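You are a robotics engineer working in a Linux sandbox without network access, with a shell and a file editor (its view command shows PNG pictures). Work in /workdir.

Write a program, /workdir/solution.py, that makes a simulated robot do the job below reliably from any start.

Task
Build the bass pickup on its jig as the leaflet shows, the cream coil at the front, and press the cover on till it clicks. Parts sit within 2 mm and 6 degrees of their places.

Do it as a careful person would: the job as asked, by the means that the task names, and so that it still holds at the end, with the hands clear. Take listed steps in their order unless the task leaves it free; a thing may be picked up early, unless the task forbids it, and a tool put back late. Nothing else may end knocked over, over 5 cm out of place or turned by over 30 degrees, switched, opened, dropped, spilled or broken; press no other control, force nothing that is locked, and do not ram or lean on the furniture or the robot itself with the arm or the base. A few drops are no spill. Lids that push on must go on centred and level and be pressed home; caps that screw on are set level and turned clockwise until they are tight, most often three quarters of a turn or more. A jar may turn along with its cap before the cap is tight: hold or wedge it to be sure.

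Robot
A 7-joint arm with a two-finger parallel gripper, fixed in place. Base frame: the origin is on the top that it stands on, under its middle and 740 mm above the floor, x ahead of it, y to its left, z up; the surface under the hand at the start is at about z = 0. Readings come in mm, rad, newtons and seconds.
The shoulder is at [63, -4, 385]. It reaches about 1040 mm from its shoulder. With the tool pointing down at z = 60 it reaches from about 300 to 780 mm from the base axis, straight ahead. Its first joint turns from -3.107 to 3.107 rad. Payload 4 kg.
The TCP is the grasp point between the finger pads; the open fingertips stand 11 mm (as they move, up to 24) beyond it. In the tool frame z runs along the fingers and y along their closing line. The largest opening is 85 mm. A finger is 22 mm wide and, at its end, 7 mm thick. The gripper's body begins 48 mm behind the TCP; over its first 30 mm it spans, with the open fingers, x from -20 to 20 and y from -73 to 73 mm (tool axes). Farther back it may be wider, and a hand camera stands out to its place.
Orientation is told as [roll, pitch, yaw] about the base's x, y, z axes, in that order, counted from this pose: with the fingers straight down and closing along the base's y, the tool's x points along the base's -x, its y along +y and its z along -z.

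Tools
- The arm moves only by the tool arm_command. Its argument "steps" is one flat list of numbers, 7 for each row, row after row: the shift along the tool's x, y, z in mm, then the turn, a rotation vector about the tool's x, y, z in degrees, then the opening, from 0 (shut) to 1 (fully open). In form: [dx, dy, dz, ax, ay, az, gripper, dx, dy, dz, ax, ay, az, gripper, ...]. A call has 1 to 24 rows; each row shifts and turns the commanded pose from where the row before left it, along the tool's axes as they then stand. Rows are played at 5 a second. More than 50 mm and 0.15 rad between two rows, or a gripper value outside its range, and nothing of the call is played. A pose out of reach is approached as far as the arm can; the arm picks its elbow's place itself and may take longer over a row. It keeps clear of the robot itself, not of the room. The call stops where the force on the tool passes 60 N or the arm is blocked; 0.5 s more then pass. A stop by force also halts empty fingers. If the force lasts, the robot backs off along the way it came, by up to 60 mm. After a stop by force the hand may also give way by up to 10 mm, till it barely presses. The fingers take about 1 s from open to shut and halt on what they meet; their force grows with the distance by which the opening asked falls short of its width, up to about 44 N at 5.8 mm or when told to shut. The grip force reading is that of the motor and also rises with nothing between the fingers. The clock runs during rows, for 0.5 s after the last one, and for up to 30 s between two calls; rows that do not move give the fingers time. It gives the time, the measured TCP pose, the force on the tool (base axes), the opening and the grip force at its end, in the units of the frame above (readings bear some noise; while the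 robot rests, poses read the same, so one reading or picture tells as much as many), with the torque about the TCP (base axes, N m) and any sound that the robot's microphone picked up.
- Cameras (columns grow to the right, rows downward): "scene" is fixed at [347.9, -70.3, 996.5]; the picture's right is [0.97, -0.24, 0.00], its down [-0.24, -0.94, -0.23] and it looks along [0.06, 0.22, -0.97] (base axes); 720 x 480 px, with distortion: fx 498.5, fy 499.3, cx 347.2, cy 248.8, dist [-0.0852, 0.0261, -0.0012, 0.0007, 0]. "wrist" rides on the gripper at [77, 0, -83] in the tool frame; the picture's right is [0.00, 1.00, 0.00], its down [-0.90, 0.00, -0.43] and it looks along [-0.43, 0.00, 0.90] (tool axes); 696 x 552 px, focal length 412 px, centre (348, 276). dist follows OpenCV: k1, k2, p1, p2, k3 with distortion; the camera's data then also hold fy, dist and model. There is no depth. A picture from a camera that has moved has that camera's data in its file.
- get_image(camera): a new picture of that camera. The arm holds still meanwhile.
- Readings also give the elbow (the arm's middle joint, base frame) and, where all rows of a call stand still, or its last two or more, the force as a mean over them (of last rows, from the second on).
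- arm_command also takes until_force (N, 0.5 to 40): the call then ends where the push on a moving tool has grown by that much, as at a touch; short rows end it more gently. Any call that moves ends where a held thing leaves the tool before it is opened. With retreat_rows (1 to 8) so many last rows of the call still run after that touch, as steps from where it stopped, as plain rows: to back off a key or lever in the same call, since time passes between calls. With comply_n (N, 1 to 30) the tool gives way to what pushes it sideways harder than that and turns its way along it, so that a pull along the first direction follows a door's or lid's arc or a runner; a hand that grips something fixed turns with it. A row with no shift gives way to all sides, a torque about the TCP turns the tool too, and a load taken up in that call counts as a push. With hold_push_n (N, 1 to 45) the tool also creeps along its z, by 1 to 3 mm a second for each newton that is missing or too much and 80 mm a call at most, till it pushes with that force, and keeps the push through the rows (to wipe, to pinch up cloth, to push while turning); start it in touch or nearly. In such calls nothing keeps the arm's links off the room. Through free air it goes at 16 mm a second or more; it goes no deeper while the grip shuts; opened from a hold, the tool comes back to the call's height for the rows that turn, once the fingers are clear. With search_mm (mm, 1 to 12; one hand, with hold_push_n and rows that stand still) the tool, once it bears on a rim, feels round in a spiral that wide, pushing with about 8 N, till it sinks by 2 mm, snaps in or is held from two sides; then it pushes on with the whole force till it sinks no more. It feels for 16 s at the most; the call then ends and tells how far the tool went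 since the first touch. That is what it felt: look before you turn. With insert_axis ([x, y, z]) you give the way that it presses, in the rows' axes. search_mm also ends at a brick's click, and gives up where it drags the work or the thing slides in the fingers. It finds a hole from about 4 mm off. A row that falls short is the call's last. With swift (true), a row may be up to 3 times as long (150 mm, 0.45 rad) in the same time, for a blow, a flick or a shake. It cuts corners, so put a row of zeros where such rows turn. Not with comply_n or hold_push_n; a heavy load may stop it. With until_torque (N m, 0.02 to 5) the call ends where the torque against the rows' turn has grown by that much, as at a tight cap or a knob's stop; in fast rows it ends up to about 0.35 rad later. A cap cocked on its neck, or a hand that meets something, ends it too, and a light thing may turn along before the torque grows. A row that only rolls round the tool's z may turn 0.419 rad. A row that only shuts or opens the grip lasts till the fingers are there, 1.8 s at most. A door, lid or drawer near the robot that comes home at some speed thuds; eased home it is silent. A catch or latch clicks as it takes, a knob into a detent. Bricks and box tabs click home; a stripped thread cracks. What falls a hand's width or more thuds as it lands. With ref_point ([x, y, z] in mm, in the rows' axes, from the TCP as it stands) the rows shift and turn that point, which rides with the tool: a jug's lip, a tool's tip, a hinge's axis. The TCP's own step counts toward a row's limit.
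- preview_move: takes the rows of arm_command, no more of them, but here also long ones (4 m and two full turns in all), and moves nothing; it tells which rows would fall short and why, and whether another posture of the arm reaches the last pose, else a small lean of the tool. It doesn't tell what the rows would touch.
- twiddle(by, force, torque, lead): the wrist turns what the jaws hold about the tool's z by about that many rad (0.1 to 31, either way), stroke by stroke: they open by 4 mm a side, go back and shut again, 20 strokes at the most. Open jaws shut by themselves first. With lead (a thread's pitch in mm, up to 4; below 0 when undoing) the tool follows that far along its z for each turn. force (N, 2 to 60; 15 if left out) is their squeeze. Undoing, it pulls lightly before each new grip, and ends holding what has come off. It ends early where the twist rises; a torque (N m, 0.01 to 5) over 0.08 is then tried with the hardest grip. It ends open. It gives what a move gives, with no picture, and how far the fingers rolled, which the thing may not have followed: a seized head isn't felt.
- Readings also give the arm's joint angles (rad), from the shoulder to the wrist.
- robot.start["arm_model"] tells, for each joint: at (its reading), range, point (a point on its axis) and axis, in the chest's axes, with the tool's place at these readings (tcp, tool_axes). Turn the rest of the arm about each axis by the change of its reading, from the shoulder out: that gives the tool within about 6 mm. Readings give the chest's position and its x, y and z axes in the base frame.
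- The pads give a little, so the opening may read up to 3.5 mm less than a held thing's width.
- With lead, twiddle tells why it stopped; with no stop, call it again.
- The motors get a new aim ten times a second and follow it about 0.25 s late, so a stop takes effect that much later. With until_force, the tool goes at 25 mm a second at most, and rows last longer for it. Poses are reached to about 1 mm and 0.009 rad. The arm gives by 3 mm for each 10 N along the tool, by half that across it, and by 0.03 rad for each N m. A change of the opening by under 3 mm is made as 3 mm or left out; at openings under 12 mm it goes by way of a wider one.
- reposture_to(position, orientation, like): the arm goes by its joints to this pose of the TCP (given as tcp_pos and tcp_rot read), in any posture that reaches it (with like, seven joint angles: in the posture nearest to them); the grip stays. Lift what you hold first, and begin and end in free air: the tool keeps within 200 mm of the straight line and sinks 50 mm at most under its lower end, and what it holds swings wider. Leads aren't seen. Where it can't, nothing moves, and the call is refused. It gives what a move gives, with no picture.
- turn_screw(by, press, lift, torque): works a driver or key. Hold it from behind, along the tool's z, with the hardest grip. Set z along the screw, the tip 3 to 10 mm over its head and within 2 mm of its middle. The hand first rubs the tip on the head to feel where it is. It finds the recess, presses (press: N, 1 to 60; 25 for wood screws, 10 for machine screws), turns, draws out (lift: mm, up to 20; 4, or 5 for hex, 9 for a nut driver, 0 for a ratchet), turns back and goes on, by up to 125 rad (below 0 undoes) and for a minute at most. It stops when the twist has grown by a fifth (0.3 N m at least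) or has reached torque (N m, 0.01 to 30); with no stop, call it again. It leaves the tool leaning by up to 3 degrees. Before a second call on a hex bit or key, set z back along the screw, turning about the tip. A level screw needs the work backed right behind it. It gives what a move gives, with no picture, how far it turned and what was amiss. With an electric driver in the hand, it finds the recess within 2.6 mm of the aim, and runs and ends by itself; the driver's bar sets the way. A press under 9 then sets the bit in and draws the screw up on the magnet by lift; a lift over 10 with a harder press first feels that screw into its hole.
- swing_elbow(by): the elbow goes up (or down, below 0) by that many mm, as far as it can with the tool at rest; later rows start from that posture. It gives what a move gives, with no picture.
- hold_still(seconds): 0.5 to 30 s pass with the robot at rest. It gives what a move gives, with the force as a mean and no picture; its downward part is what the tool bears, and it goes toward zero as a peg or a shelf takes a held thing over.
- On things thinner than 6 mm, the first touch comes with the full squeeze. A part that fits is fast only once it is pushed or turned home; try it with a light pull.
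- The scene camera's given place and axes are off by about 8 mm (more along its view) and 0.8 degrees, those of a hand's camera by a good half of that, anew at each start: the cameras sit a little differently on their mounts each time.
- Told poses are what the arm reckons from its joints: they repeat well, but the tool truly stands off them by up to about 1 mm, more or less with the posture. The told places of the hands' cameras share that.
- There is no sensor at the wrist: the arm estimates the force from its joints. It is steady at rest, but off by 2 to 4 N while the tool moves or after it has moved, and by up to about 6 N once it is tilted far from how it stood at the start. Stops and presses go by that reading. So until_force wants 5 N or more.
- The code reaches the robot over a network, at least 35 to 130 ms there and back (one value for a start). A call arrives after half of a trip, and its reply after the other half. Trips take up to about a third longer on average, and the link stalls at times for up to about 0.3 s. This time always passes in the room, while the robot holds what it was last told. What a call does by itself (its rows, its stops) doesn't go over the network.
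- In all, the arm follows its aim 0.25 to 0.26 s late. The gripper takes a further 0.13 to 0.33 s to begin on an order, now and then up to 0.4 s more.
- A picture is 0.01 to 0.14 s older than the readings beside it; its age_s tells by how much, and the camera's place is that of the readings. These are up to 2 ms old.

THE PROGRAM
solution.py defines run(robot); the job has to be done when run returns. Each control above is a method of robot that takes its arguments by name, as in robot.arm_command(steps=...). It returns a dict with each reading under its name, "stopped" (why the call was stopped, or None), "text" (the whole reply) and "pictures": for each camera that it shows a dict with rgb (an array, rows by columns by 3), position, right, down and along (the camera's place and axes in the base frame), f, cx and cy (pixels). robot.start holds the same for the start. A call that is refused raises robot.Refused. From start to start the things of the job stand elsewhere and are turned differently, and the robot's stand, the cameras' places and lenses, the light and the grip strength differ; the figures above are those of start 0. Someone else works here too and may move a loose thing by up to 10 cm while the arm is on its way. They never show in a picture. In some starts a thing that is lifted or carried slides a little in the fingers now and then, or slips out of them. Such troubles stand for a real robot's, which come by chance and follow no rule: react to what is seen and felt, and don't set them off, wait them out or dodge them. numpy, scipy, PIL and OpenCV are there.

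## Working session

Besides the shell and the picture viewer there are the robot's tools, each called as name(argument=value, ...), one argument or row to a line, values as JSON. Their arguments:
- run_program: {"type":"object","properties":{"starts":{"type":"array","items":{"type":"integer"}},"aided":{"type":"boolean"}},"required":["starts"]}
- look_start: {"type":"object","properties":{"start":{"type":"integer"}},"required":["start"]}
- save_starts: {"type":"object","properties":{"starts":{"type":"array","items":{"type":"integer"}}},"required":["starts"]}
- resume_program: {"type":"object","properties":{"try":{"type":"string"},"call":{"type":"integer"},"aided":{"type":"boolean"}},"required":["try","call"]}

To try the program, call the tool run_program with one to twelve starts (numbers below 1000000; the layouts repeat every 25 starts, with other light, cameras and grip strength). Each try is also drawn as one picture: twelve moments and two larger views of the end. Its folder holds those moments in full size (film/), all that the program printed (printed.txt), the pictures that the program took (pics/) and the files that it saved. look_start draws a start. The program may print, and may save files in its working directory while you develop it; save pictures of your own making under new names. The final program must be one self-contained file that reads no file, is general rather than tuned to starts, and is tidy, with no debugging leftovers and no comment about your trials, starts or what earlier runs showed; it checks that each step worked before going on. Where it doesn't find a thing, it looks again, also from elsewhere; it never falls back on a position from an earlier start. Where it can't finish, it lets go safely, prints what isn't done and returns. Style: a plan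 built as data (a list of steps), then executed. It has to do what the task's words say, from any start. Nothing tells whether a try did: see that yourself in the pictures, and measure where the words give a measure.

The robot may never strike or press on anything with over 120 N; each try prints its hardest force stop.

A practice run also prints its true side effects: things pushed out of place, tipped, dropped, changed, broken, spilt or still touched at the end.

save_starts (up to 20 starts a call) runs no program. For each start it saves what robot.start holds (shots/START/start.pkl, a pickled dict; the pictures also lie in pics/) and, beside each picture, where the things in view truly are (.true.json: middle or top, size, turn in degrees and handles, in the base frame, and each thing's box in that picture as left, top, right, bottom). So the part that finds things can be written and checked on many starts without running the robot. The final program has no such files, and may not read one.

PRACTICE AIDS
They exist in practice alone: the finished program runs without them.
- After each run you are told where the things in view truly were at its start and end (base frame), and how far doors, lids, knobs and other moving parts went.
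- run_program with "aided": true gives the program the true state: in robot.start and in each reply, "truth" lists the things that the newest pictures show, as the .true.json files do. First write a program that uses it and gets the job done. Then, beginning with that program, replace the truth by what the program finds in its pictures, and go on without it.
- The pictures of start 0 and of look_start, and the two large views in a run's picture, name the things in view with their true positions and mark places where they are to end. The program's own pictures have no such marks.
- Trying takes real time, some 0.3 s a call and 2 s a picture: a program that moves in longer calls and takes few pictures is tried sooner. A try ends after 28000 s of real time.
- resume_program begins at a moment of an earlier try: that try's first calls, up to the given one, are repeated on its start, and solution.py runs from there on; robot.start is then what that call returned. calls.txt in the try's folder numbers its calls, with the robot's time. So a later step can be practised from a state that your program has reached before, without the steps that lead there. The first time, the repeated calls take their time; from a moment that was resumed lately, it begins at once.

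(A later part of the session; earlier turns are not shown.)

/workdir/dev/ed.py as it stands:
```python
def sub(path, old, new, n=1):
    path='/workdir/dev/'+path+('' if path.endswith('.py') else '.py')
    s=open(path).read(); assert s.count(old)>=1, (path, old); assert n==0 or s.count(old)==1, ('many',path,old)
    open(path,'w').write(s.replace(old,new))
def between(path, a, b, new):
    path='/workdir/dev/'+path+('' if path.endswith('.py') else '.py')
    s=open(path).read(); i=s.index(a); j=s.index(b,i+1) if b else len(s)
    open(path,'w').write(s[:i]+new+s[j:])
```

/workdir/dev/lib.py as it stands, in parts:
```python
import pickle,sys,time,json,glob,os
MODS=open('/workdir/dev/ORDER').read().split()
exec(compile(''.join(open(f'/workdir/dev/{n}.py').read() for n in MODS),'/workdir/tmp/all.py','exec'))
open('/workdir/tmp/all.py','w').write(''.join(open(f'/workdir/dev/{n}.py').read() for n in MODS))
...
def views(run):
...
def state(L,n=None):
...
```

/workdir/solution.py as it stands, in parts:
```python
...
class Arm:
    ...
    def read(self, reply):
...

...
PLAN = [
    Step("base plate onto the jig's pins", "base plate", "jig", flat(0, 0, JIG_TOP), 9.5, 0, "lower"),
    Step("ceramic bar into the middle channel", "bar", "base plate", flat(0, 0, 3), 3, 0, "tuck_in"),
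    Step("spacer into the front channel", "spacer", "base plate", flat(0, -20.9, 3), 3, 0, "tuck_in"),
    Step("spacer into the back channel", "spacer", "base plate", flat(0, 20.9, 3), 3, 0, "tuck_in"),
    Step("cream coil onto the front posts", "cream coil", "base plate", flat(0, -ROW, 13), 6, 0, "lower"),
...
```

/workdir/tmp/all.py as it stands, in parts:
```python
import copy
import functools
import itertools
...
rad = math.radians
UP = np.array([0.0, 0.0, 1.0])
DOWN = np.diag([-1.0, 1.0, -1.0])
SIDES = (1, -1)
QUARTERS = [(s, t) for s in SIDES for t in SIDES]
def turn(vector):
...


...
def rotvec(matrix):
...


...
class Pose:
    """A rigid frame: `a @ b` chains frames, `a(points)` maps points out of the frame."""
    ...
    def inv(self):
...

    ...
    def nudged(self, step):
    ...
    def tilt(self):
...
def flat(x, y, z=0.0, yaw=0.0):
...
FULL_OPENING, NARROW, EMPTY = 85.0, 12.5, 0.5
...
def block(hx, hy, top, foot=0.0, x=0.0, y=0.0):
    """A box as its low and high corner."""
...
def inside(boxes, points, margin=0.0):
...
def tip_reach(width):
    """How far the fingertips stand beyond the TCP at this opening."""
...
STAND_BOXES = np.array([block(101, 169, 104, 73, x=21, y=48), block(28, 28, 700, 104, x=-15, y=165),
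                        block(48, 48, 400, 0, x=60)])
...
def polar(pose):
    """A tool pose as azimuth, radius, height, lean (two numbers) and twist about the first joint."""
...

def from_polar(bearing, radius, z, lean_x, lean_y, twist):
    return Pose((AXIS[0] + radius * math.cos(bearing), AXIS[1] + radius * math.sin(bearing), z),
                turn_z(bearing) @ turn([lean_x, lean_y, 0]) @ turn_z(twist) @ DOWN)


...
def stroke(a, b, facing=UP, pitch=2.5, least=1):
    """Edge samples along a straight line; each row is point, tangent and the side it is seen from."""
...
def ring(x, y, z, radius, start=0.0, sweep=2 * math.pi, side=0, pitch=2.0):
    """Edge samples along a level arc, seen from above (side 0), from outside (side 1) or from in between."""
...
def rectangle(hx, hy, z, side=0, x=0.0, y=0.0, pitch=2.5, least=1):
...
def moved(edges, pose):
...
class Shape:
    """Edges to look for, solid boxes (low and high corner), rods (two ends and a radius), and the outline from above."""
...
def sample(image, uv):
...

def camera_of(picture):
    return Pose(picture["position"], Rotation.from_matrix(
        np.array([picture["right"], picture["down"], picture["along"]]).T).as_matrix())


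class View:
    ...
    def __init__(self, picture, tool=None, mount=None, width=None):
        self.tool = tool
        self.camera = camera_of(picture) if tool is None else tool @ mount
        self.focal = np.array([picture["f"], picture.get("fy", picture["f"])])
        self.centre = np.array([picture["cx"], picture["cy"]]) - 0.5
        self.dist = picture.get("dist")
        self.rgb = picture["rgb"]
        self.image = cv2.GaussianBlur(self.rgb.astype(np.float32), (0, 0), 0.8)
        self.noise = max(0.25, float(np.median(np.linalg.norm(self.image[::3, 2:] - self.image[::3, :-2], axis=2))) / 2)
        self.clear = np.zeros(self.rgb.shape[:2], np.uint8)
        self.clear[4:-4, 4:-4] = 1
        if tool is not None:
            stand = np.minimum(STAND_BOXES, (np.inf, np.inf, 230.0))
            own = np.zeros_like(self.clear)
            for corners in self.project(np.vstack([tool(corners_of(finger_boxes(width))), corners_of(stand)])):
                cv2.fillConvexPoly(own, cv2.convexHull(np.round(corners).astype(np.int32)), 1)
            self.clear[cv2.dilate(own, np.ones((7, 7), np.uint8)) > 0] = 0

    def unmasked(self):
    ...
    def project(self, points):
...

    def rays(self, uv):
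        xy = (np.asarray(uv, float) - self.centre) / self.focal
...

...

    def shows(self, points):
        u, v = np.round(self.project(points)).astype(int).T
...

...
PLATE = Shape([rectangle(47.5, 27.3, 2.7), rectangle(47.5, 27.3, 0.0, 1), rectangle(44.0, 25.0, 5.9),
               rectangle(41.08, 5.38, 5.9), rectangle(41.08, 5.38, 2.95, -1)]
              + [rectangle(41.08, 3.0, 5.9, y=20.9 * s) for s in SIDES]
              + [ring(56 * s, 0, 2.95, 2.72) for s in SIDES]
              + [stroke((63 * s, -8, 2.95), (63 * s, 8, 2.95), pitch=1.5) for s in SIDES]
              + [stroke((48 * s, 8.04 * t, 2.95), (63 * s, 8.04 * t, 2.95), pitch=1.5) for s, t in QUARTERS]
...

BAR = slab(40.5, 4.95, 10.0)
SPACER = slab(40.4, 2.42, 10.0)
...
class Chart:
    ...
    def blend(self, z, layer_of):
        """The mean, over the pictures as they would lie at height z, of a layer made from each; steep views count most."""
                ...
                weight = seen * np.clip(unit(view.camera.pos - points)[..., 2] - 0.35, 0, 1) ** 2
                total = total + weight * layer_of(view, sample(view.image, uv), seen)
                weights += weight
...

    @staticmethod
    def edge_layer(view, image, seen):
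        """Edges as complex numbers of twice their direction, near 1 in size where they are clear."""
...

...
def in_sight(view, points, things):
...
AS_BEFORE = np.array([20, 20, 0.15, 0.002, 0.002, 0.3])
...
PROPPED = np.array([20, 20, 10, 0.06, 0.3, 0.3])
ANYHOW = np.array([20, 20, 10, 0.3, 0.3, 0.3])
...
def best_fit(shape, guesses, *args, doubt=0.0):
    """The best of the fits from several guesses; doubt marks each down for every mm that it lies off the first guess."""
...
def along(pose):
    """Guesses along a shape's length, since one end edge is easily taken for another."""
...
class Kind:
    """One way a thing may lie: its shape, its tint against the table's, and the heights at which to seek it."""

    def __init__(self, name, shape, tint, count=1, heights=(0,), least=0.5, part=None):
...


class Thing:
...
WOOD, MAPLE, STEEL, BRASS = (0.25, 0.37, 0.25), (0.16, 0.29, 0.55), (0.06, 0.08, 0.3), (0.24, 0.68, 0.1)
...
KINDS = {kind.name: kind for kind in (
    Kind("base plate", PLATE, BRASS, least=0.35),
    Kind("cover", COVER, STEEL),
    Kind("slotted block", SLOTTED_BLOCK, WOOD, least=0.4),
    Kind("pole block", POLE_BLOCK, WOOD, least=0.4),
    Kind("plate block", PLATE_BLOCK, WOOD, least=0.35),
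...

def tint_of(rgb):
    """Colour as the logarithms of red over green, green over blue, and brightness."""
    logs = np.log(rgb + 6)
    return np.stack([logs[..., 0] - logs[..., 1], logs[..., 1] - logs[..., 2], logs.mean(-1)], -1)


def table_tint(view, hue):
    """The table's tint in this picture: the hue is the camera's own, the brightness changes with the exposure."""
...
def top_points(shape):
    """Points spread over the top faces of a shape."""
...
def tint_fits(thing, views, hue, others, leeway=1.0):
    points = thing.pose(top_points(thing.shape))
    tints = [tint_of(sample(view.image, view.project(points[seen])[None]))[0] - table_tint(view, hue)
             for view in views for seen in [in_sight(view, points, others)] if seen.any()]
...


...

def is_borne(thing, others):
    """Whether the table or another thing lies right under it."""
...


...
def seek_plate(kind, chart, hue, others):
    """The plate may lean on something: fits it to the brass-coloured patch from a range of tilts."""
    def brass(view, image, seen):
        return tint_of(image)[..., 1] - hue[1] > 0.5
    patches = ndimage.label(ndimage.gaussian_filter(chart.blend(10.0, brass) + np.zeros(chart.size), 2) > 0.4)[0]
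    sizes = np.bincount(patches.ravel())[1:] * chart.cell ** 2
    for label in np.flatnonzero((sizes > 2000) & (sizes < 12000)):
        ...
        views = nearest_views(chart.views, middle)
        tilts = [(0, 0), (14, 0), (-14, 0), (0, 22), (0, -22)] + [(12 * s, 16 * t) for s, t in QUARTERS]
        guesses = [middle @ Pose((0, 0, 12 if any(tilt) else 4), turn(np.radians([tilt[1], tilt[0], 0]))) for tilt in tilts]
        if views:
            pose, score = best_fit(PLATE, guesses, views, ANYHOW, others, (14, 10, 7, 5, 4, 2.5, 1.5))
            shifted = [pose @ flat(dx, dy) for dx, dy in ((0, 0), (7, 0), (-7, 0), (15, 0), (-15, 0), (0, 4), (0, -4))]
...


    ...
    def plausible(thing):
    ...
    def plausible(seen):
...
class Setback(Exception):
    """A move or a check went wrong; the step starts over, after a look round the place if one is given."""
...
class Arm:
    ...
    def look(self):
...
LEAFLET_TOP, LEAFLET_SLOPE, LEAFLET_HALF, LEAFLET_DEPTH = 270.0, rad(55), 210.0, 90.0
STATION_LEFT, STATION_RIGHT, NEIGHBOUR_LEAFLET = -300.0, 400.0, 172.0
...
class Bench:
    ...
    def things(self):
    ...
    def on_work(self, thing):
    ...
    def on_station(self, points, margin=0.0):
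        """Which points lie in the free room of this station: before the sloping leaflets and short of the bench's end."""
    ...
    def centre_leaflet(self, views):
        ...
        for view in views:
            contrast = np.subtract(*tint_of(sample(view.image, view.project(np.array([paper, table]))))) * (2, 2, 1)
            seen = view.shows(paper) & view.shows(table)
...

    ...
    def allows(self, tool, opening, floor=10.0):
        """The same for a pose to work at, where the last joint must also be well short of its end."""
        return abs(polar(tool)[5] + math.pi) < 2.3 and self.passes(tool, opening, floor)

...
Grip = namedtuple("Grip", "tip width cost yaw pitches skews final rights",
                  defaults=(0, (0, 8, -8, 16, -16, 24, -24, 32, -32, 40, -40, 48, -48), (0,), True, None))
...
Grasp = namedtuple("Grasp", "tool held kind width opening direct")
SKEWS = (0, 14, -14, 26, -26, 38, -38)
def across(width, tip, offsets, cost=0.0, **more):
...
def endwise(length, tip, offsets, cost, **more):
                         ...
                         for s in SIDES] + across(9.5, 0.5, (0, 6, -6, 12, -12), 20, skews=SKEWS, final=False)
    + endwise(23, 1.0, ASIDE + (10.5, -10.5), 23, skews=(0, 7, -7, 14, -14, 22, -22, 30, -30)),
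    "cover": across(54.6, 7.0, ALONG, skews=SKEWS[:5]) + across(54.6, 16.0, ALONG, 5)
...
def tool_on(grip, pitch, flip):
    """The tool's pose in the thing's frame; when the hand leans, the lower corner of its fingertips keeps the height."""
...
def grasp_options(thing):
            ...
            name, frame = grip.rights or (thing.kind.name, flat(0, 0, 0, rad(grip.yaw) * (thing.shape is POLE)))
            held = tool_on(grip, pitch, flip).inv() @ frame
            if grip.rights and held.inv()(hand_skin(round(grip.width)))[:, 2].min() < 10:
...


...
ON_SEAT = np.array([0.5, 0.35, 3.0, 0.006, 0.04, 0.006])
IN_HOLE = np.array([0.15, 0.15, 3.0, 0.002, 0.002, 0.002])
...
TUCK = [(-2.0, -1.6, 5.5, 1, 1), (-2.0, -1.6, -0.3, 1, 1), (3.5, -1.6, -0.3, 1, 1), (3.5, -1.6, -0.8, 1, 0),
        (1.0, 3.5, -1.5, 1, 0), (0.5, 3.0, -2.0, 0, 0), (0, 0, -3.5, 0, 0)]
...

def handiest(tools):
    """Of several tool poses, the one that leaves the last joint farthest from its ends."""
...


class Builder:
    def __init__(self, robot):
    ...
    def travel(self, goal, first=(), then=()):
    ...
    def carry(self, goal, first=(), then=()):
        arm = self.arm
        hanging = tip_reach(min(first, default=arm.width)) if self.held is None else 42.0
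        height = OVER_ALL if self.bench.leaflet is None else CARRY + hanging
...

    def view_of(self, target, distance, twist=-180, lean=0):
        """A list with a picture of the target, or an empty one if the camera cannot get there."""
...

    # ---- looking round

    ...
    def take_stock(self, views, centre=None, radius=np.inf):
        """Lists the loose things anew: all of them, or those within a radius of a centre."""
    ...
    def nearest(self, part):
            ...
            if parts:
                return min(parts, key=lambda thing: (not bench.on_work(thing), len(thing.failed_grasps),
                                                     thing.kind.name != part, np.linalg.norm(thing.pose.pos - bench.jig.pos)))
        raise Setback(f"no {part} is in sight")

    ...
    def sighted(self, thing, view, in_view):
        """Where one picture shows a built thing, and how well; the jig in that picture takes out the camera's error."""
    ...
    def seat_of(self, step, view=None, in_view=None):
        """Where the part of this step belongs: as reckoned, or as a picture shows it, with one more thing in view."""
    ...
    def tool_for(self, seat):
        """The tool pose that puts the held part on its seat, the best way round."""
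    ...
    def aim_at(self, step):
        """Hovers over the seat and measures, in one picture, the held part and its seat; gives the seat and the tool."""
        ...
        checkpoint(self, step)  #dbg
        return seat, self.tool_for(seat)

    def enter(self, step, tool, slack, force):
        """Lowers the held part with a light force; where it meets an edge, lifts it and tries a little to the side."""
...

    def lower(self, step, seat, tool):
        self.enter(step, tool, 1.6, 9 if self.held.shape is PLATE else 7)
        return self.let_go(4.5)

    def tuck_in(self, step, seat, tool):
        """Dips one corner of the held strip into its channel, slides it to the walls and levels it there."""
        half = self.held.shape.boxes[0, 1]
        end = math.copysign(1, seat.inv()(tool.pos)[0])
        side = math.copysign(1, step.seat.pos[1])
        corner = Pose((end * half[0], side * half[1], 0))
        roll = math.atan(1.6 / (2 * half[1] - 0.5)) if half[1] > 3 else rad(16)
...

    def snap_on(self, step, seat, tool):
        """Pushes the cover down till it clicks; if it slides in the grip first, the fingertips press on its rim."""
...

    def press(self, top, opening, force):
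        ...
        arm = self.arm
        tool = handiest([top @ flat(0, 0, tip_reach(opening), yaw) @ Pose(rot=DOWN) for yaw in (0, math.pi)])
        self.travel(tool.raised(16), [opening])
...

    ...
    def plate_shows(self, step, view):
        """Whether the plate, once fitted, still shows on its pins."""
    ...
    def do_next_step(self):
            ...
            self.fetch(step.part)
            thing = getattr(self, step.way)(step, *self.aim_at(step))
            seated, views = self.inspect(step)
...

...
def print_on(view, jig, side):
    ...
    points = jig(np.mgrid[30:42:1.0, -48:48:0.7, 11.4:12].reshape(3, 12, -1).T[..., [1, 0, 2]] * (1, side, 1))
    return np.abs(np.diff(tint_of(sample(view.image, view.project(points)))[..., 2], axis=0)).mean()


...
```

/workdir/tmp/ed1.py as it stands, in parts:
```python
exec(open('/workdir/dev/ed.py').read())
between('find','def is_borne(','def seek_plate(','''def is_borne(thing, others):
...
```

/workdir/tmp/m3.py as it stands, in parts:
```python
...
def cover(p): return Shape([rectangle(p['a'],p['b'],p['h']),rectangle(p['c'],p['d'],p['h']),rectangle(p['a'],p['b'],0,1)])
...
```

```bash
cd /workdir && grep -l unflipped runs/*/trace.txt; for d in runs/019_* runs/022_* runs/027_* runs/029_* runs/030_*; do grep -H "not where\|missed" $d/trace.txt | sed 's/runs\///; s/\/trace.txt:SETBACK//' | head -2 | tr '\n' ';' ; done | sed 's/;\(0[0-9][0-9]_\)/\n\1/g' | cut -c1-100; echo; grep -c "" /dev/null; for d in runs/019_* runs/022_* runs/027_* runs/030_*; do grep -h "^LOST" $d/trace.txt | awk -v d=$(basename $d) '{printf "%s:%s ", d, $2}'; done
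```

```text
runs/027_start50/trace.txt
runs/029_start100/trace.txt
019_start1 the fingers missed the bar
019_start1 the fingers missed the bar
019_start10 the fingers missed the base plate
019_start10 the fingers missed the base plate
019_start11 the fingers missed the pole piece
019_start11 the pole piece is not where it was
019_start12 the fingers missed the base plate
019_start12 the fingers missed the base plate
019_start14 the fingers missed the base plate
019_start5 the fingers missed the cream coil
019_start5 the cream coil is not where it was
019_start8 the fingers missed the base plate
019_start8 the fingers missed the base plate
019_start9 the spacer is not where it was
019_start9 the fingers missed the spacer
022_start11 the bar is not where it was
022_start16 the black coil is not where it was
022_start17 the lying pole piece is not where it was
022_start17 the fingers missed the lying pole piece
022_start20 the fingers missed the pole piece
022_start20 the fingers missed the pole piece
022_start21 the lying pole piece is not where it was
027_start57 the pole piece is not where it was
027_start63 the fingers missed the leaning spacer
027_start63 the leaning spacer is not where it was
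027_start64 the black coil is not where it was
027_start77 the fingers missed the cream coil
027_start77 the cream coil is not where it was
029_start100 the bar is not where it was
029_start103 the fingers missed the flat spacer
029_start103 the flat spacer is not where it was
029_start104 the base plate is not where it was
029_start109 the bar is not where it was
029_start109 the lying pole piece is not where it was
029_start121 the flat spacer is not where it was
030_start144 the fingers missed the base plate
030_start144 the base plate is not where it was;

0
019_start10:bar 019_start10:cream 019_start9:spacer 022_start19:cream 022_start22:pole 027_start59:base 027_start62:base 027_start62:base 027_start62:spacer 027_start62:spacer 027_start62:black 027_start63:bar 027_start63:spacer 030_start149:base 
```

```bash
cd /workdir && cat > dev/final.py <<'E'
import re,collections,ast,sys
mods=open('/workdir/dev/ORDER').read().split()
src=open('/workdir/dev/head.txt').read()+''.join(open(f'/workdir/dev/{n}.py').read() for n in mods)
lines=[l.rstrip() for l in src.split('\n') if not l.rstrip().endswith('#dbg')]
s=re.sub(r'\n{4,}','\n\n\n','\n'.join(lines)).rstrip()+'\n'
out=sys.argv[1] if len(sys.argv)>1 else '/workdir/solution.py'
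open(out,'w').write(s)
tree=ast.parse(s)
words=collections.Counter(n.id if isinstance(n,ast.Name) else n.attr for n in ast.walk(tree) if isinstance(n,(ast.Name,ast.Attribute)) and isinstance(n.ctx,ast.Load))
for n in ast.walk(tree):
    name=n.name if isinstance(n,(ast.FunctionDef,ast.ClassDef)) else (n.id if isinstance(n,ast.Name) else n.attr) if isinstance(n,(ast.Name,ast.Attribute)) and isinstance(n.ctx,ast.Store) else n.name.split('.')[-1] if isinstance(n,ast.alias) else None
    if name and not words[name] and not name.startswith('_'): print('unused',name,getattr(n,'lineno',''))
    if isinstance(n,ast.FunctionDef):
        loads={m.id for m in ast.walk(n) if isinstance(m,ast.Name) and isinstance(m.ctx,ast.Load)}
        st={m.id for m in ast.walk(n) if isinstance(m,ast.Name) and isinstance(m.ctx,ast.Store)}|{a.arg for a in n.args.args}|{m.name for m in ast.walk(n) if isinstance(m,ast.ExceptHandler) and m.name}
        u=st-loads-{'_','self'}
        if u: print('unused in',n.name,u)
L=s.split('\n'); print(len(L),'lines; long:',sum(len(l)>120 for l in L))
for i,l in enumerate(L):
    if len(l)>120: print(i+1,l)
E
cat > dev/head.txt <<'E'
"""Builds a bass pickup on its jig: base plate, ceramic bar, spacers, coils, pole pieces and cover.

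PLAN lists the parts in the leaflet's order, each with its seat. The wrist camera is calibrated on the jig, and all
things are found by matching edge models to its pictures. For every step the part is found again from close by,
grasped, measured in the fingers together with its seat, put in by touch, and then checked in a picture or by its
click. A step that goes wrong starts over after a new look round.

Lengths are in mm, forces in N and angles in rad, in the robot's base frame unless said otherwise.
"""
E
python dev/final.py tmp/final.py
```

```text
unused in seek_plate {'score'}
unused run 1631
unused numpy 17
unused on_plane 312
unused in edge_layer {'view'}
unused in brass {'view', 'seen'}
unused in view_of {'setback'}
unused lower 1466
unused in lower {'seat'}
unused tuck_in 1470
unused snap_on 1485
1640 lines; long: 47
109         grid = np.stack(np.meshgrid(*(np.linspace(a, b, math.ceil(abs(b - a) / pitch) + 1) for a, b in zip(low, high))), -1)
171     """The joint angles, elbow up, for a tool pose; None out of reach, near a joint's end, or where the wrist might flip."""
209     return np.vstack([stroke(corners[k], corners[(k + 1) % 4], np.multiply(outward[k], side) if side else UP, pitch, least)
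228     """Edges to look for, solid boxes (low and high corner), rods (two ends and a radius), and the outline from above."""
348     return Shape([rectangle(hx, hy, top, least=8), rectangle(hx, hy, 0.0, 1, least=8), *more_edges], [block(hx, hy, top)])
375 POLE = Shape([ring(0, 0, 23.0, 3.9, pitch=1.0), ring(0, 0, 22.15, 4.75, side=0.5), ring(0, 0, 0.85, 4.75, side=1, pitch=1.2)],
378 LYING_POLE = Shape([moved(ring(0, 0, 22.15, 4.75, side=0.5, pitch=1.0), Pose((-11.5 * s, 0, 4.75), turn([0, s * math.pi / 2, 0])))
380                    [(np.array([-10.7, 0, 4.75]), np.array([10.7, 0, 4.75]), 4.75)], rectangle(11.5, 4.75, 4.75, pitch=1.5))
414         """The mean, over the pictures as they would lie at height z, of a layer made from each; steep views count most."""
525     """The best of the fits from several guesses; doubt marks each down for every mm that it lies off the first guess."""
556         self.name, self.shape, self.tint, self.count, self.heights, self.least = name, shape, tint, count, heights, least
615     return bool(tints) and np.linalg.norm((np.median(np.vstack(tints), 0) - thing.kind.tint) / thing.kind.spread) < leeway
620     return inside(other.shape.boxes, points, np.array([1.5, 1.5, 8 if thing.kind.part == other.kind.part else -0.5])).mean() > 0.2
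626     return under[:, 2].min() < 1.5 or any(inside(other.shape.boxes, other.pose.inv()(under), 1.0).any() for other in others)
650         guesses = [middle @ Pose((0, 0, 12 if any(tilt) else 4), turn(np.radians([tilt[1], tilt[0], 0]))) for tilt in tilts]
666         tilted, better = best_fit(shape, [guess @ Pose(rot=turn([0, pitch, 0])) for pitch in (0.14, -0.14)], views, PROPPED, others)
733         seen.append(Thing(thing.kind, *best_fit(thing.shape, along(thing.pose), [view], AS_BEFORE, others, doubt=0.01 if askew else 0.04)))
737     return max((one for one in seen if one.score > thing.kind.least and plausible(one)), key=lambda one: one.score, default=None)
809                 pose, self.opening = (item, self.opening) if isinstance(item, Pose) else (self.aim, min(item, FULL_OPENING))
830         self.aim = self.aim.nudged(np.r_[0.7 * (self.pose.pos - self.aim.pos), 0.5 * rotvec(self.pose.rot @ self.aim.rot.T)])
870     """What is known of the room: the jig (its y points away from its front), the leaflet behind it, the other things."""
900         """Which points lie in the free room of this station: before the sloping leaflets and short of the bench's end."""
905         return (behind < slope + LEAFLET_DEPTH * (np.abs(aside) > self.leaflet_half + margin)) & (u < STATION_RIGHT - margin) \
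920         self.fixed = [Thing(Kind("leaflet", sheet, None), self.leaflet @ Pose(rot=turn([LEAFLET_SLOPE, 0, 0])) @ flat(0, 162))]
937         return hand[:, 2].min() > floor and self.on_station(points, 4).all() and not inside(STAND_BOXES, points, 6).any()
946                    for more_lean in range(-48, 61, 12) for more_twist in range(-120, 121, 30) for farther in (0, 40, 90)]
1004     "pole piece": [Grip((0, 0, tip), 9.5, cost, yaw) for tip, cost in ((13.5, 0), (17, 4), (19.5, 10)) for yaw in range(0, 180, 10)],
1015     """The tool's pose in the thing's frame; when the hand leans, the lower corner of its fingertips keeps the height."""
1036             tool = thing.pose @ flat(*grip.tip[:2], 0, rad(skew)) @ flat(-grip.tip[0], -grip.tip[1]) @ tool_on(grip, pitch, flip)
1048                     options.append((cost + more_cost, margin, skew, Grasp(tool, held, KINDS[name], grip.width, opening, direct)))
1090         return grasp._replace(kind=KINDS["flat spacer" if width > 7.5 else "spacer"], width=14.8 - grasp.width, direct=False)
1104     """A level pose on the table, with room round it and in easy reach, and the tool pose that sets the thing down there."""
1119                 if abs(polar(tool)[5] + math.pi) < 1.9 and all(bench.allows(one, opening) for one in [tool] + lifted(tool)) \
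1234         bench.hue = np.median(tint_of(sample(views[0].image, views[0].project(ground[views[0].shows(ground)])[None]))[0], 0)[:2]
1274         views = [view for s, t in ((1, 1), (1, -1), (-1, -1), (-1, 1)) for view in self.view_of(centre + (60 * s, 60 * t, 0), 260)]
1278         """The loose part of this name to take next, first any that lies on the work; looked for anew if none is known."""
1287                                                      thing.kind.name != part, np.linalg.norm(thing.pose.pos - bench.jig.pos)))
1355         raise Setback(f"the fingers missed the {thing.kind.name}", thing.pose.pos if len(thing.failed_grasps) % 2 == 0 else None)
1427         return min(tools, key=lambda tool: (not self.bench.allows(tool, self.grasp.width), abs(polar(tool)[5] + math.pi)))
1430         """Hovers over the seat and measures, in one picture, the held part and its seat; gives the seat and the tool."""
1477         poses = [seat @ corner @ Pose((end * x, side * y, z), turn([-side * roll * rolled, end * rad(2.5) * pitched, 0]))
1498         """Presses on a face with the fingertips till the force is there or it clicks; tells how high the face was felt."""
1513         tools = [self.bench.jig @ flat(0, 0, 95, rad(yaw + 90 * across)) @ Pose(rot=DOWN) @ Pose((40, 0, 0)) for yaw in (0, 180)]
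1519         return step is PLAN[0] or self.sighted(self.bench.built[1], view, Thing(KINDS[step.part], self.seat_of(step)))[1] > 0.39
1528         pose, score = best_fit(kind.shape, guesses, [view], IN_HOLE if upright else ON_SEAT, self.bench.built, (4, 2.5, 1.5), doubt=0.01)
1532             and tint_fits(Thing(kind, pose), [view], self.bench.hue, self.bench.built, leeway) and self.plate_shows(step, view)
1535         """Tells whether the part sits, by its click or by a picture from either of two sides; gives the pictures too."""
```

```bash
cd /workdir; ls tmp/*.png | head -40
```

```text
tmp/a.png
tmp/b.png
```

```bash
cd /workdir && cat > tmp/q.py <<'E'
exec(open('/workdir/dev/lib.py').read())
V,L=views('030_start135')
s=state(L); lf=Pose(*s['leaflet'])@Pose(rot=turn([LEAFLET_SLOPE,0,0]))
x,y=np.meshgrid(np.arange(-215,215,.36),np.arange(325,-5,-.36)); P=lf(np.dstack([x,y,0*x]))
best=sorted(range(19),key=lambda k:-V[k].shows(P[::40,::40].reshape(-1,3)).mean())[:3]; print(best,[V[k].shows(P[::40,::40].reshape(-1,3)).mean() for k in best])
v=V[best[0]]; im=cv2.remap(v.rgb[...,::-1],v.project(P).astype(np.float32),None,cv2.INTER_CUBIC); cv2.imwrite('/workdir/tmp/a.png',im)
E
python tmp/q.py
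```

```text
[1, 12, 0] [np.float64(0.40144927536231884), np.float64(0.17681159420289855), np.float64(0.1608695652173913)]
```

View /workdir/tmp/a.png

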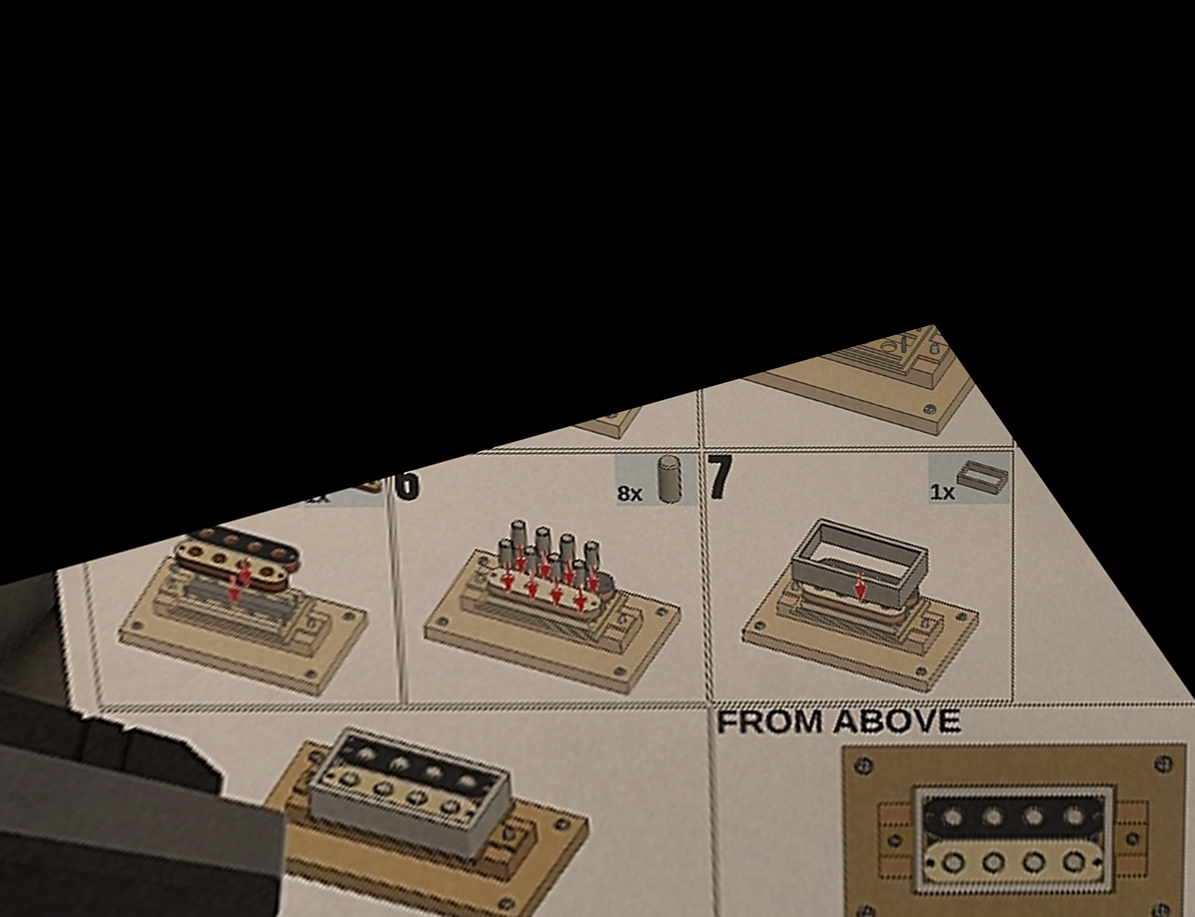

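```bash
cd /workdir && cat > tmp/e.py <<'E'
exec(open('/workdir/dev/ed.py').read())
# kin
sub('kin','''        grid = np.stack(np.meshgrid(*(np.linspace(a, b, math.ceil(abs(b - a) / pitch) + 1) for a, b in zip(low, high))), -1)
''','''        axes = [np.linspace(a, b, math.ceil(abs(b - a) / pitch) + 1) for a, b in zip(low, high)]
        grid = np.stack(np.meshgrid(*axes), -1)
''')
sub('kin','''"""The joint angles, elbow up, for a tool pose; None out of reach, near a joint's end, or where the wrist might flip."""''','''"""The joint angles, elbow up, for a tool pose; None out of reach, at a joint's end or near a wrist flip."""''')
# vis0
sub('vis0','''    return np.vstack([stroke(corners[k], corners[(k + 1) % 4], np.multiply(outward[k], side) if side else UP, pitch, least)
                      for k in range(4)])''','''    return np.vstack([stroke(a, b, np.multiply(out, side) if side else UP, pitch, least)
                      for a, b, out in zip(corners, corners[1:] + corners[:1], outward)])''')
sub('vis0','''"""Edges to look for, solid boxes (low and high corner), rods (two ends and a radius), and the outline from above."""''','''"""Edges to look for, solid boxes, rods (two ends and a radius), and the outline from above."""''')
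between('vis0','    def rays(self, uv):','    def shows(self, points):','')
sub('vis0','''    def shows(self, points):''','''    def tints_at(self, points):
        return tint_of(sample(self.image, self.project(points)))

    def shows(self, points):''')
sub('find','''def tint_of(rgb):
    """Colour as the logarithms of red over green, green over blue, and brightness."""
    logs = np.log(rgb + 6)
    return np.stack([logs[..., 0] - logs[..., 1], logs[..., 1] - logs[..., 2], logs.mean(-1)], -1)


''','')
sub('vis0','''def camera_of(picture):''','''def tint_of(rgb):
    """Colour as the logarithms of red over green, green over blue, and brightness."""
    logs = np.log(rgb + 6)
    return np.stack([logs[..., 0] - logs[..., 1], logs[..., 1] - logs[..., 2], logs.mean(-1)], -1)


def camera_of(picture):''')
# shapes
sub('shapes','''    return Shape([rectangle(hx, hy, top, least=8), rectangle(hx, hy, 0.0, 1, least=8), *more_edges], [block(hx, hy, top)])''','''    edges = [rectangle(hx, hy, top, least=8), rectangle(hx, hy, 0.0, 1, least=8), *more_edges]
    return Shape(edges, [block(hx, hy, top)])''')
sub('shapes','''POLE = Shape([ring(0, 0, 23.0, 3.9, pitch=1.0), ring(0, 0, 22.15, 4.75, side=0.5), ring(0, 0, 0.85, 4.75, side=1, pitch=1.2)],
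''','''POLE = Shape([ring(0, 0, 23.0, 3.9, pitch=1.0), ring(0, 0, 22.15, 4.75, side=0.5),
              ring(0, 0, 0.85, 4.75, side=1, pitch=1.2)],
''')
between('shapes','LYING_POLE = ','BAR = slab','''LAID_POLE = {s: Pose((-11.5 * s, 0, 4.75), turn([0, s * math.pi / 2, 0])) for s in SIDES}
LYING_POLE = Shape([moved(ring(0, 0, 22.15, 4.75, side=0.5, pitch=1.0), LAID_POLE[s]) for s in SIDES],
                   [block(10.5, 3.3, 8.05, 1.45), block(10.5, 1.5, 9.2)],
                   [(np.array([-10.7, 0, 4.75]), np.array([10.7, 0, 4.75]), 4.75)],
                   rectangle(11.5, 4.75, 4.75, pitch=1.5))

''')
# vis1
sub('vis1','''"""The mean, over the pictures as they would lie at height z, of a layer made from each; steep views count most."""''','''"""The mean of a layer made from each picture as it would lie at height z; steep views count most."""''')
sub('vis1','layer_of(view, sample(view.image, uv), seen)','layer_of(sample(view.image, uv), seen)')
sub('vis1','def edge_layer(view, image, seen):','def edge_layer(image, seen):')
# fit
sub('fit','''"""The best of the fits from several guesses; doubt marks each down for every mm that it lies off the first guess."""''','''"""The best of the fits from several guesses; doubt marks each down for every mm it lies off the first guess."""''')
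# find
sub('find','''        self.name, self.shape, self.tint, self.count, self.heights, self.least = name, shape, tint, count, heights, least
''','''        self.name, self.shape, self.tint = name, shape, tint
        self.count, self.heights, self.least = count, heights, least
''')
sub('find','''    """One way a thing may lie: its shape, its tint against the table's, and the heights at which to seek it."""
''','''    """One way a thing may lie: its shape, its tint against the table's, how many there are, the heights at which to
    seek it and the least score that counts. A toppled thing names the part that it is."""
''')
between('find','    tints = [tint_of(sample(view.image, view.project(points[seen])','def is_borne','''    tints = [view.tints_at(points[seen][None])[0] - table_tint(view, hue)
             for view in views for seen in [in_sight(view, points, others)] if seen.any()]
    if not tints:
        return False
    return np.linalg.norm((np.median(np.vstack(tints), 0) - thing.kind.tint) / thing.kind.spread) < leeway


def overlaps(thing, other):
    points = other.pose.inv()(thing.pose(top_points(thing.shape) * (1, 1, 0.4 if thing.kind.tint is WOOD else 0.7)))
    margin = np.array([1.5, 1.5, 8 if thing.kind.part == other.kind.part else -0.5])
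    return inside(other.shape.boxes, points, margin).mean() > 0.2


''')
sub('find','''    return under[:, 2].min() < 1.5 or any(inside(other.shape.boxes, other.pose.inv()(under), 1.0).any() for other in others)''','''    return under[:, 2].min() < 1.5 or any(
        inside(other.shape.boxes, other.pose.inv()(under), 1.0).any() for other in others)''')
sub('find','''    def brass(view, image, seen):
        return tint_of(image)[..., 1] - hue[1] > 0.5
    patches = ndimage.label(ndimage.gaussian_filter(chart.blend(10.0, brass) + np.zeros(chart.size), 2) > 0.4)[0]
''','''    brass = chart.blend(10.0, lambda image, _: tint_of(image)[..., 1] - hue[1] > 0.5) + np.zeros(chart.size)
    patches = ndimage.label(ndimage.gaussian_filter(brass, 2) > 0.4)[0]
''')
sub('find','''        tilts = [(0, 0), (14, 0), (-14, 0), (0, 22), (0, -22)] + [(12 * s, 16 * t) for s, t in QUARTERS]
        guesses = [middle @ Pose((0, 0, 12 if any(tilt) else 4), turn(np.radians([tilt[1], tilt[0], 0]))) for tilt in tilts]
''','''        tilts = [(0, 0), (0, 14), (0, -14), (22, 0), (-22, 0)] + [(16 * t, 12 * s) for s, t in QUARTERS]
        guesses = [middle @ Pose((0, 0, 12 if any(tilt) else 4), turn(np.radians([*tilt, 0]))) for tilt in tilts]
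''')
sub('find','pose, score = best_fit(PLATE, guesses, views, ANYHOW, others, (14, 10, 7, 5, 4, 2.5, 1.5))','pose = best_fit(PLATE, guesses, views, ANYHOW, others, (14, 10, 7, 5, 4, 2.5, 1.5))[0]')
sub('find','''        tilted, better = best_fit(shape, [guess @ Pose(rot=turn([0, pitch, 0])) for pitch in (0.14, -0.14)], views, PROPPED, others)
''','''        ways = [guess @ Pose(rot=turn([0, pitch, 0])) for pitch in (0.14, -0.14)]
        tilted, better = best_fit(shape, ways, views, PROPPED, others)
''')
sub('find','''        seen.append(Thing(thing.kind, *best_fit(thing.shape, along(thing.pose), [view], AS_BEFORE, others, doubt=0.01 if askew else 0.04)))
''','''        nearby = best_fit(thing.shape, along(thing.pose), [view], AS_BEFORE, others, doubt=0.01 if askew else 0.04)
        seen.append(Thing(thing.kind, *nearby))
''')
sub('find','''    return max((one for one in seen if one.score > thing.kind.least and plausible(one)), key=lambda one: one.score, default=None)''','''    good = [one for one in seen if one.score > thing.kind.least and plausible(one)]
    return max(good, key=lambda one: one.score, default=None)''')
# arm
sub('arm','''                pose, self.opening = (item, self.opening) if isinstance(item, Pose) else (self.aim, min(item, FULL_OPENING))
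''','''                pose = item if isinstance(item, Pose) else self.aim
                self.opening = self.opening if pose is item else min(item, FULL_OPENING)
''')
sub('arm','''        self.aim = self.aim.nudged(np.r_[0.7 * (self.pose.pos - self.aim.pos), 0.5 * rotvec(self.pose.rot @ self.aim.rot.T)])''','''        shift, twist = self.pose.pos - self.aim.pos, rotvec(self.pose.rot @ self.aim.rot.T)
        self.aim = self.aim.nudged(np.r_[0.7 * shift, 0.5 * twist])''')
# bench
sub('bench','''"""What is known of the room: the jig (its y points away from its front), the leaflet behind it, the other things."""''','''"""What is known of the room: the jig (y points away from its front), the leaflet behind it, and the things."""''')
sub('bench','''"""Which points lie in the free room of this station: before the sloping leaflets and short of the bench's end."""''','''"""Which points lie in this station's free room: before the sloping leaflets and short of the bench's end."""''')
sub('bench','''        return (behind < slope + LEAFLET_DEPTH * (np.abs(aside) > self.leaflet_half + margin)) & (u < STATION_RIGHT - margin) \\
            & (''','''        beside = np.abs(aside) > self.leaflet_half + margin
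        return (behind < slope + LEAFLET_DEPTH * beside) & (u < STATION_RIGHT - margin) \\
            & (''')
sub('bench','np.subtract(*tint_of(sample(view.image, view.project(np.array([paper, table]))))) * (2, 2, 1)','np.subtract(*view.tints_at(np.array([paper, table]))) * (2, 2, 1)')
sub('bench','''        self.fixed = [Thing(Kind("leaflet", sheet, None), self.leaflet @ Pose(rot=turn([LEAFLET_SLOPE, 0, 0])) @ flat(0, 162))]''','''        middle = self.leaflet @ Pose(rot=turn([LEAFLET_SLOPE, 0, 0])) @ flat(0, 162)
        self.fixed = [Thing(Kind("leaflet", sheet, None), middle)]''')
sub('bench','''        return hand[:, 2].min() > floor and self.on_station(points, 4).all() and not inside(STAND_BOXES, points, 6).any()''','''        return hand[:, 2].min() > floor and self.on_station(points, 4).all() \\
            and not inside(STAND_BOXES, points, 6).any()''')
sub('bench','''                   for more_lean in range(-48, 61, 12) for more_twist in range(-120, 121, 30) for farther in (0, 40, 90)]''','''                   for more_lean in range(-48, 61, 12) for more_twist in range(-120, 121, 30)
                   for farther in (0, 40, 90)]''')
# grasp
between('grasp','    "pole piece": [Grip','    + endwise(23, 1.0','''    "pole piece": [Grip((0, 0, tip), 9.5, cost, yaw)
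                   for tip, cost in ((13.5, 0), (17, 4), (19.5, 10)) for yaw in range(0, 180, 10)],
    "lying pole piece": [Grip((6.0 * s, 0, 0.6), 9.5, 0, pitches=(55 * s, 45 * s, 35 * s), final=False,
                              rights=("pole piece", LAID_POLE[s])) for s in SIDES]
    + across(9.5, 0.5, (0, 6, -6, 12, -12), 20, skews=SKEWS, final=False)
''')
sub('grasp','''"""The tool's pose in the thing's frame; when the hand leans, the lower corner of its fingertips keeps the height."""''','''"""The tool's pose in the thing's frame; as the hand leans, the fingertips' lower corner keeps its height."""''')
sub('grasp','''            tool = thing.pose @ flat(*grip.tip[:2], 0, rad(skew)) @ flat(-grip.tip[0], -grip.tip[1]) @ tool_on(grip, pitch, flip)
''','''            square = tool_on(grip, pitch, flip)
            tool = thing.pose @ flat(*grip.tip[:2], 0, rad(skew)) @ flat(-grip.tip[0], -grip.tip[1]) @ square
''')
sub('grasp','held = tool_on(grip, pitch, flip).inv() @ frame','held = square.inv() @ frame')
sub('grasp','''                    options.append((cost + more_cost, margin, skew, Grasp(tool, held, KINDS[name], grip.width, opening, direct)))''','''                    grasp = Grasp(tool, held, KINDS[name], grip.width, opening, direct)
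                    options.append((cost + more_cost, margin, skew, grasp))''')
sub('grasp','''        return grasp._replace(kind=KINDS["flat spacer" if width > 7.5 else "spacer"], width=14.8 - grasp.width, direct=False)''','''        name, thickness = ("flat spacer", 9.9) if width > 7.5 else ("spacer", 4.9)
        return grasp._replace(kind=KINDS[name], width=thickness, direct=False)''')
sub('grasp','''"""A level pose on the table, with room round it and in easy reach, and the tool pose that sets the thing down there."""''','''"""A level pose on the table, with room round it and in easy reach, and the tool's pose to set it down there."""''')
sub('grasp','''                if abs(polar(tool)[5] + math.pi) < 1.9 and all(''','''                if winding(tool) < 1.9 and all(''')
sub('grasp','+ abs(polar(tool)[5] + math.pi) \\','+ winding(tool) \\')
sub('bench','return abs(polar(tool)[5] + math.pi) < 2.3 and','return winding(tool) < 2.3 and')
sub('kin','''def from_polar(''','''def winding(tool):
    """How far the last joint stands from the middle of its range at this tool pose."""
    return abs(polar(tool)[5] + math.pi)


def from_polar(''')
# job
between('job','def handiest(tools):','class Builder:','')
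sub('job','''        tool = handiest([top @ flat(0, 0, tip_reach(opening), yaw) @ Pose(rot=DOWN) for yaw in (0, math.pi)])''','''        tool = min((top @ flat(0, 0, tip_reach(opening), yaw) @ Pose(rot=DOWN) for yaw in (0, math.pi)), key=winding)''')
sub('job','''        tools = [self.bench.jig @ flat(0, 0, 95, rad(yaw + 90 * across)) @ Pose(rot=DOWN) @ Pose((40, 0, 0)) for yaw in (0, 180)]
        self.travel(handiest(tools))''','''        frames = [self.bench.jig @ flat(0, 0, 95, rad(yaw + 90 * across)) for yaw in (0, 180)]
        self.travel(min((frame @ Pose((-40, 0, 0), DOWN) for frame in frames), key=winding))''')
sub('job','self.grasp.width), abs(polar(tool)[5] + math.pi)))','self.grasp.width), winding(tool)))')
between('job','        try:\n            if tool is not None:','    # ---- looking round','''        if tool is not None:
            with contextlib.suppress(Setback):
                self.travel(tool)
                return [self.arm.look()]
        return []

''')
sub('core','import copy\n','import contextlib\nimport copy\n')
sub('job','''np.median(tint_of(sample(views[0].image, views[0].project(ground[views[0].shows(ground)])[None]))[0], 0)[:2]''','''np.median(views[0].tints_at(ground[views[0].shows(ground)][None])[0], 0)[:2]''')
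sub('job','''        views = [view for s, t in ((1, 1), (1, -1), (-1, -1), (-1, 1)) for view in self.view_of(centre + (60 * s, 60 * t, 0), 260)]
        self.take_stock(views, centre, 150)''','''        targets = centre + 60 * np.array([(1, 1, 0), (1, -1, 0), (-1, -1, 0), (-1, 1, 0)])
        self.take_stock([view for target in targets for view in self.view_of(target, 260)], centre, 150)''')
sub('job','''"""The loose part of this name to take next, first any that lies on the work; looked for anew if none is known."""''','''"""The loose part of this name to take next, first any on the work; looked for anew if none is known."""''')
sub('job','''                return min(parts, key=lambda thing: (not bench.on_work(thing), len(thing.failed_grasps),
                                                     thing.kind.name != part, np.linalg.norm(thing.pose.pos - bench.jig.pos)))''','''                return min(parts, key=lambda thing: (
                    not bench.on_work(thing), len(thing.failed_grasps), thing.kind.toppled,
                    np.linalg.norm(thing.pose.pos - bench.jig.pos)))''')
sub('job','''        raise Setback(f"the fingers missed the {thing.kind.name}", thing.pose.pos if len(thing.failed_grasps) % 2 == 0 else None)''','''        twice = len(thing.failed_grasps) % 2 == 0
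        raise Setback(f"the fingers missed the {thing.kind.name}", thing.pose.pos if twice else None)''')
sub('job','''"""Hovers over the seat and measures, in one picture, the held part and its seat; gives the seat and the tool."""''','''"""Hovers over the seat and measures the held part and its seat in one picture; gives the seat."""''')
sub('job','''        return seat, self.tool_for(seat)
''','''        return seat
''')
sub('job','getattr(self, step.way)(step, *self.aim_at(step))','getattr(self, step.way)(step, self.aim_at(step))')
sub('job','''    def lower(self, step, seat, tool):
        self.enter(step, tool, 1.6,''','''    def lower(self, step, seat):
        self.enter(step, self.tool_for(seat), 1.6,''')
sub('job','''    def tuck_in(self, step, seat, tool):''','''    def tuck_in(self, step, seat):''')
sub('job','''        half = self.held.shape.boxes[0, 1]
''','''        tool, half = self.tool_for(seat), self.held.shape.boxes[0, 1]
''')
sub('job','''        poses = [seat @ corner @ Pose((end * x, side * y, z), turn([-side * roll * rolled, end * rad(2.5) * pitched, 0]))
                 @ corner.inv() @ seat.inv() @ tool for x, y, z, rolled, pitched in TUCK]''','''        poses = [corner @ Pose((end * x, side * y, z), turn([-side * roll * rolled, end * rad(2.5) * pitched, 0]))
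                 @ corner.inv() @ tool for x, y, z, rolled, pitched in TUCK]''')
sub('job','corner = Pose((end * half[0], side * half[1], 0))','corner = seat @ flat(end * half[0], side * half[1])')
sub('job','''    def snap_on(self, step, seat, tool):''','''    def snap_on(self, step, seat):''')
sub('job','''        arm = self.arm
        self.enter(step, tool, 2.2, 7)''','''        arm, tool = self.arm, self.tool_for(seat)
        self.enter(step, tool, 2.2, 7)''')
sub('job','''"""Presses on a face with the fingertips till the force is there or it clicks; tells how high the face was felt."""''','''"""Presses on a face with the fingertips till the force is there or it clicks; tells how high it was felt."""''')
sub('job','''        return step is PLAN[0] or self.sighted(self.bench.built[1], view, Thing(KINDS[step.part], self.seat_of(step)))[1] > 0.39''','''        newest = Thing(KINDS[step.part], self.seat_of(step))
        return step is PLAN[0] or self.sighted(self.bench.built[1], view, newest)[1] > 0.39''')
sub('job','''        pose, score = best_fit(kind.shape, guesses, [view], IN_HOLE if upright else ON_SEAT, self.bench.built, (4, 2.5, 1.5), doubt=0.01)''','''        slack = IN_HOLE if upright else ON_SEAT
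        pose, score = best_fit(kind.shape, guesses, [view], slack, self.bench.built, (4, 2.5, 1.5), doubt=0.01)''')
sub('job','''            and tint_fits(Thing(kind, pose), [view], self.bench.hue, self.bench.built, leeway) and self.plate_shows(step, view)''','''            and tint_fits(Thing(kind, pose), [view], self.bench.hue, self.bench.built, leeway) \\
            and self.plate_shows(step, view)''')
sub('job','''"""Tells whether the part sits, by its click or by a picture from either of two sides; gives the pictures too."""''','''"""Tells whether the part sits, by its click or by a picture from one of two sides; gives the pictures too."""''')
sub('job','np.diff(tint_of(sample(view.image, view.project(points)))[..., 2], axis=0)','np.diff(view.tints_at(points)[..., 2], axis=0)')
E
python tmp/e.py && python dev/final.py tmp/final.py
```

```text
unused run 1653
unused numpy 18
unused lower 1485
unused tuck_in 1489
unused snap_on 1504
1662 lines; long: 0
```

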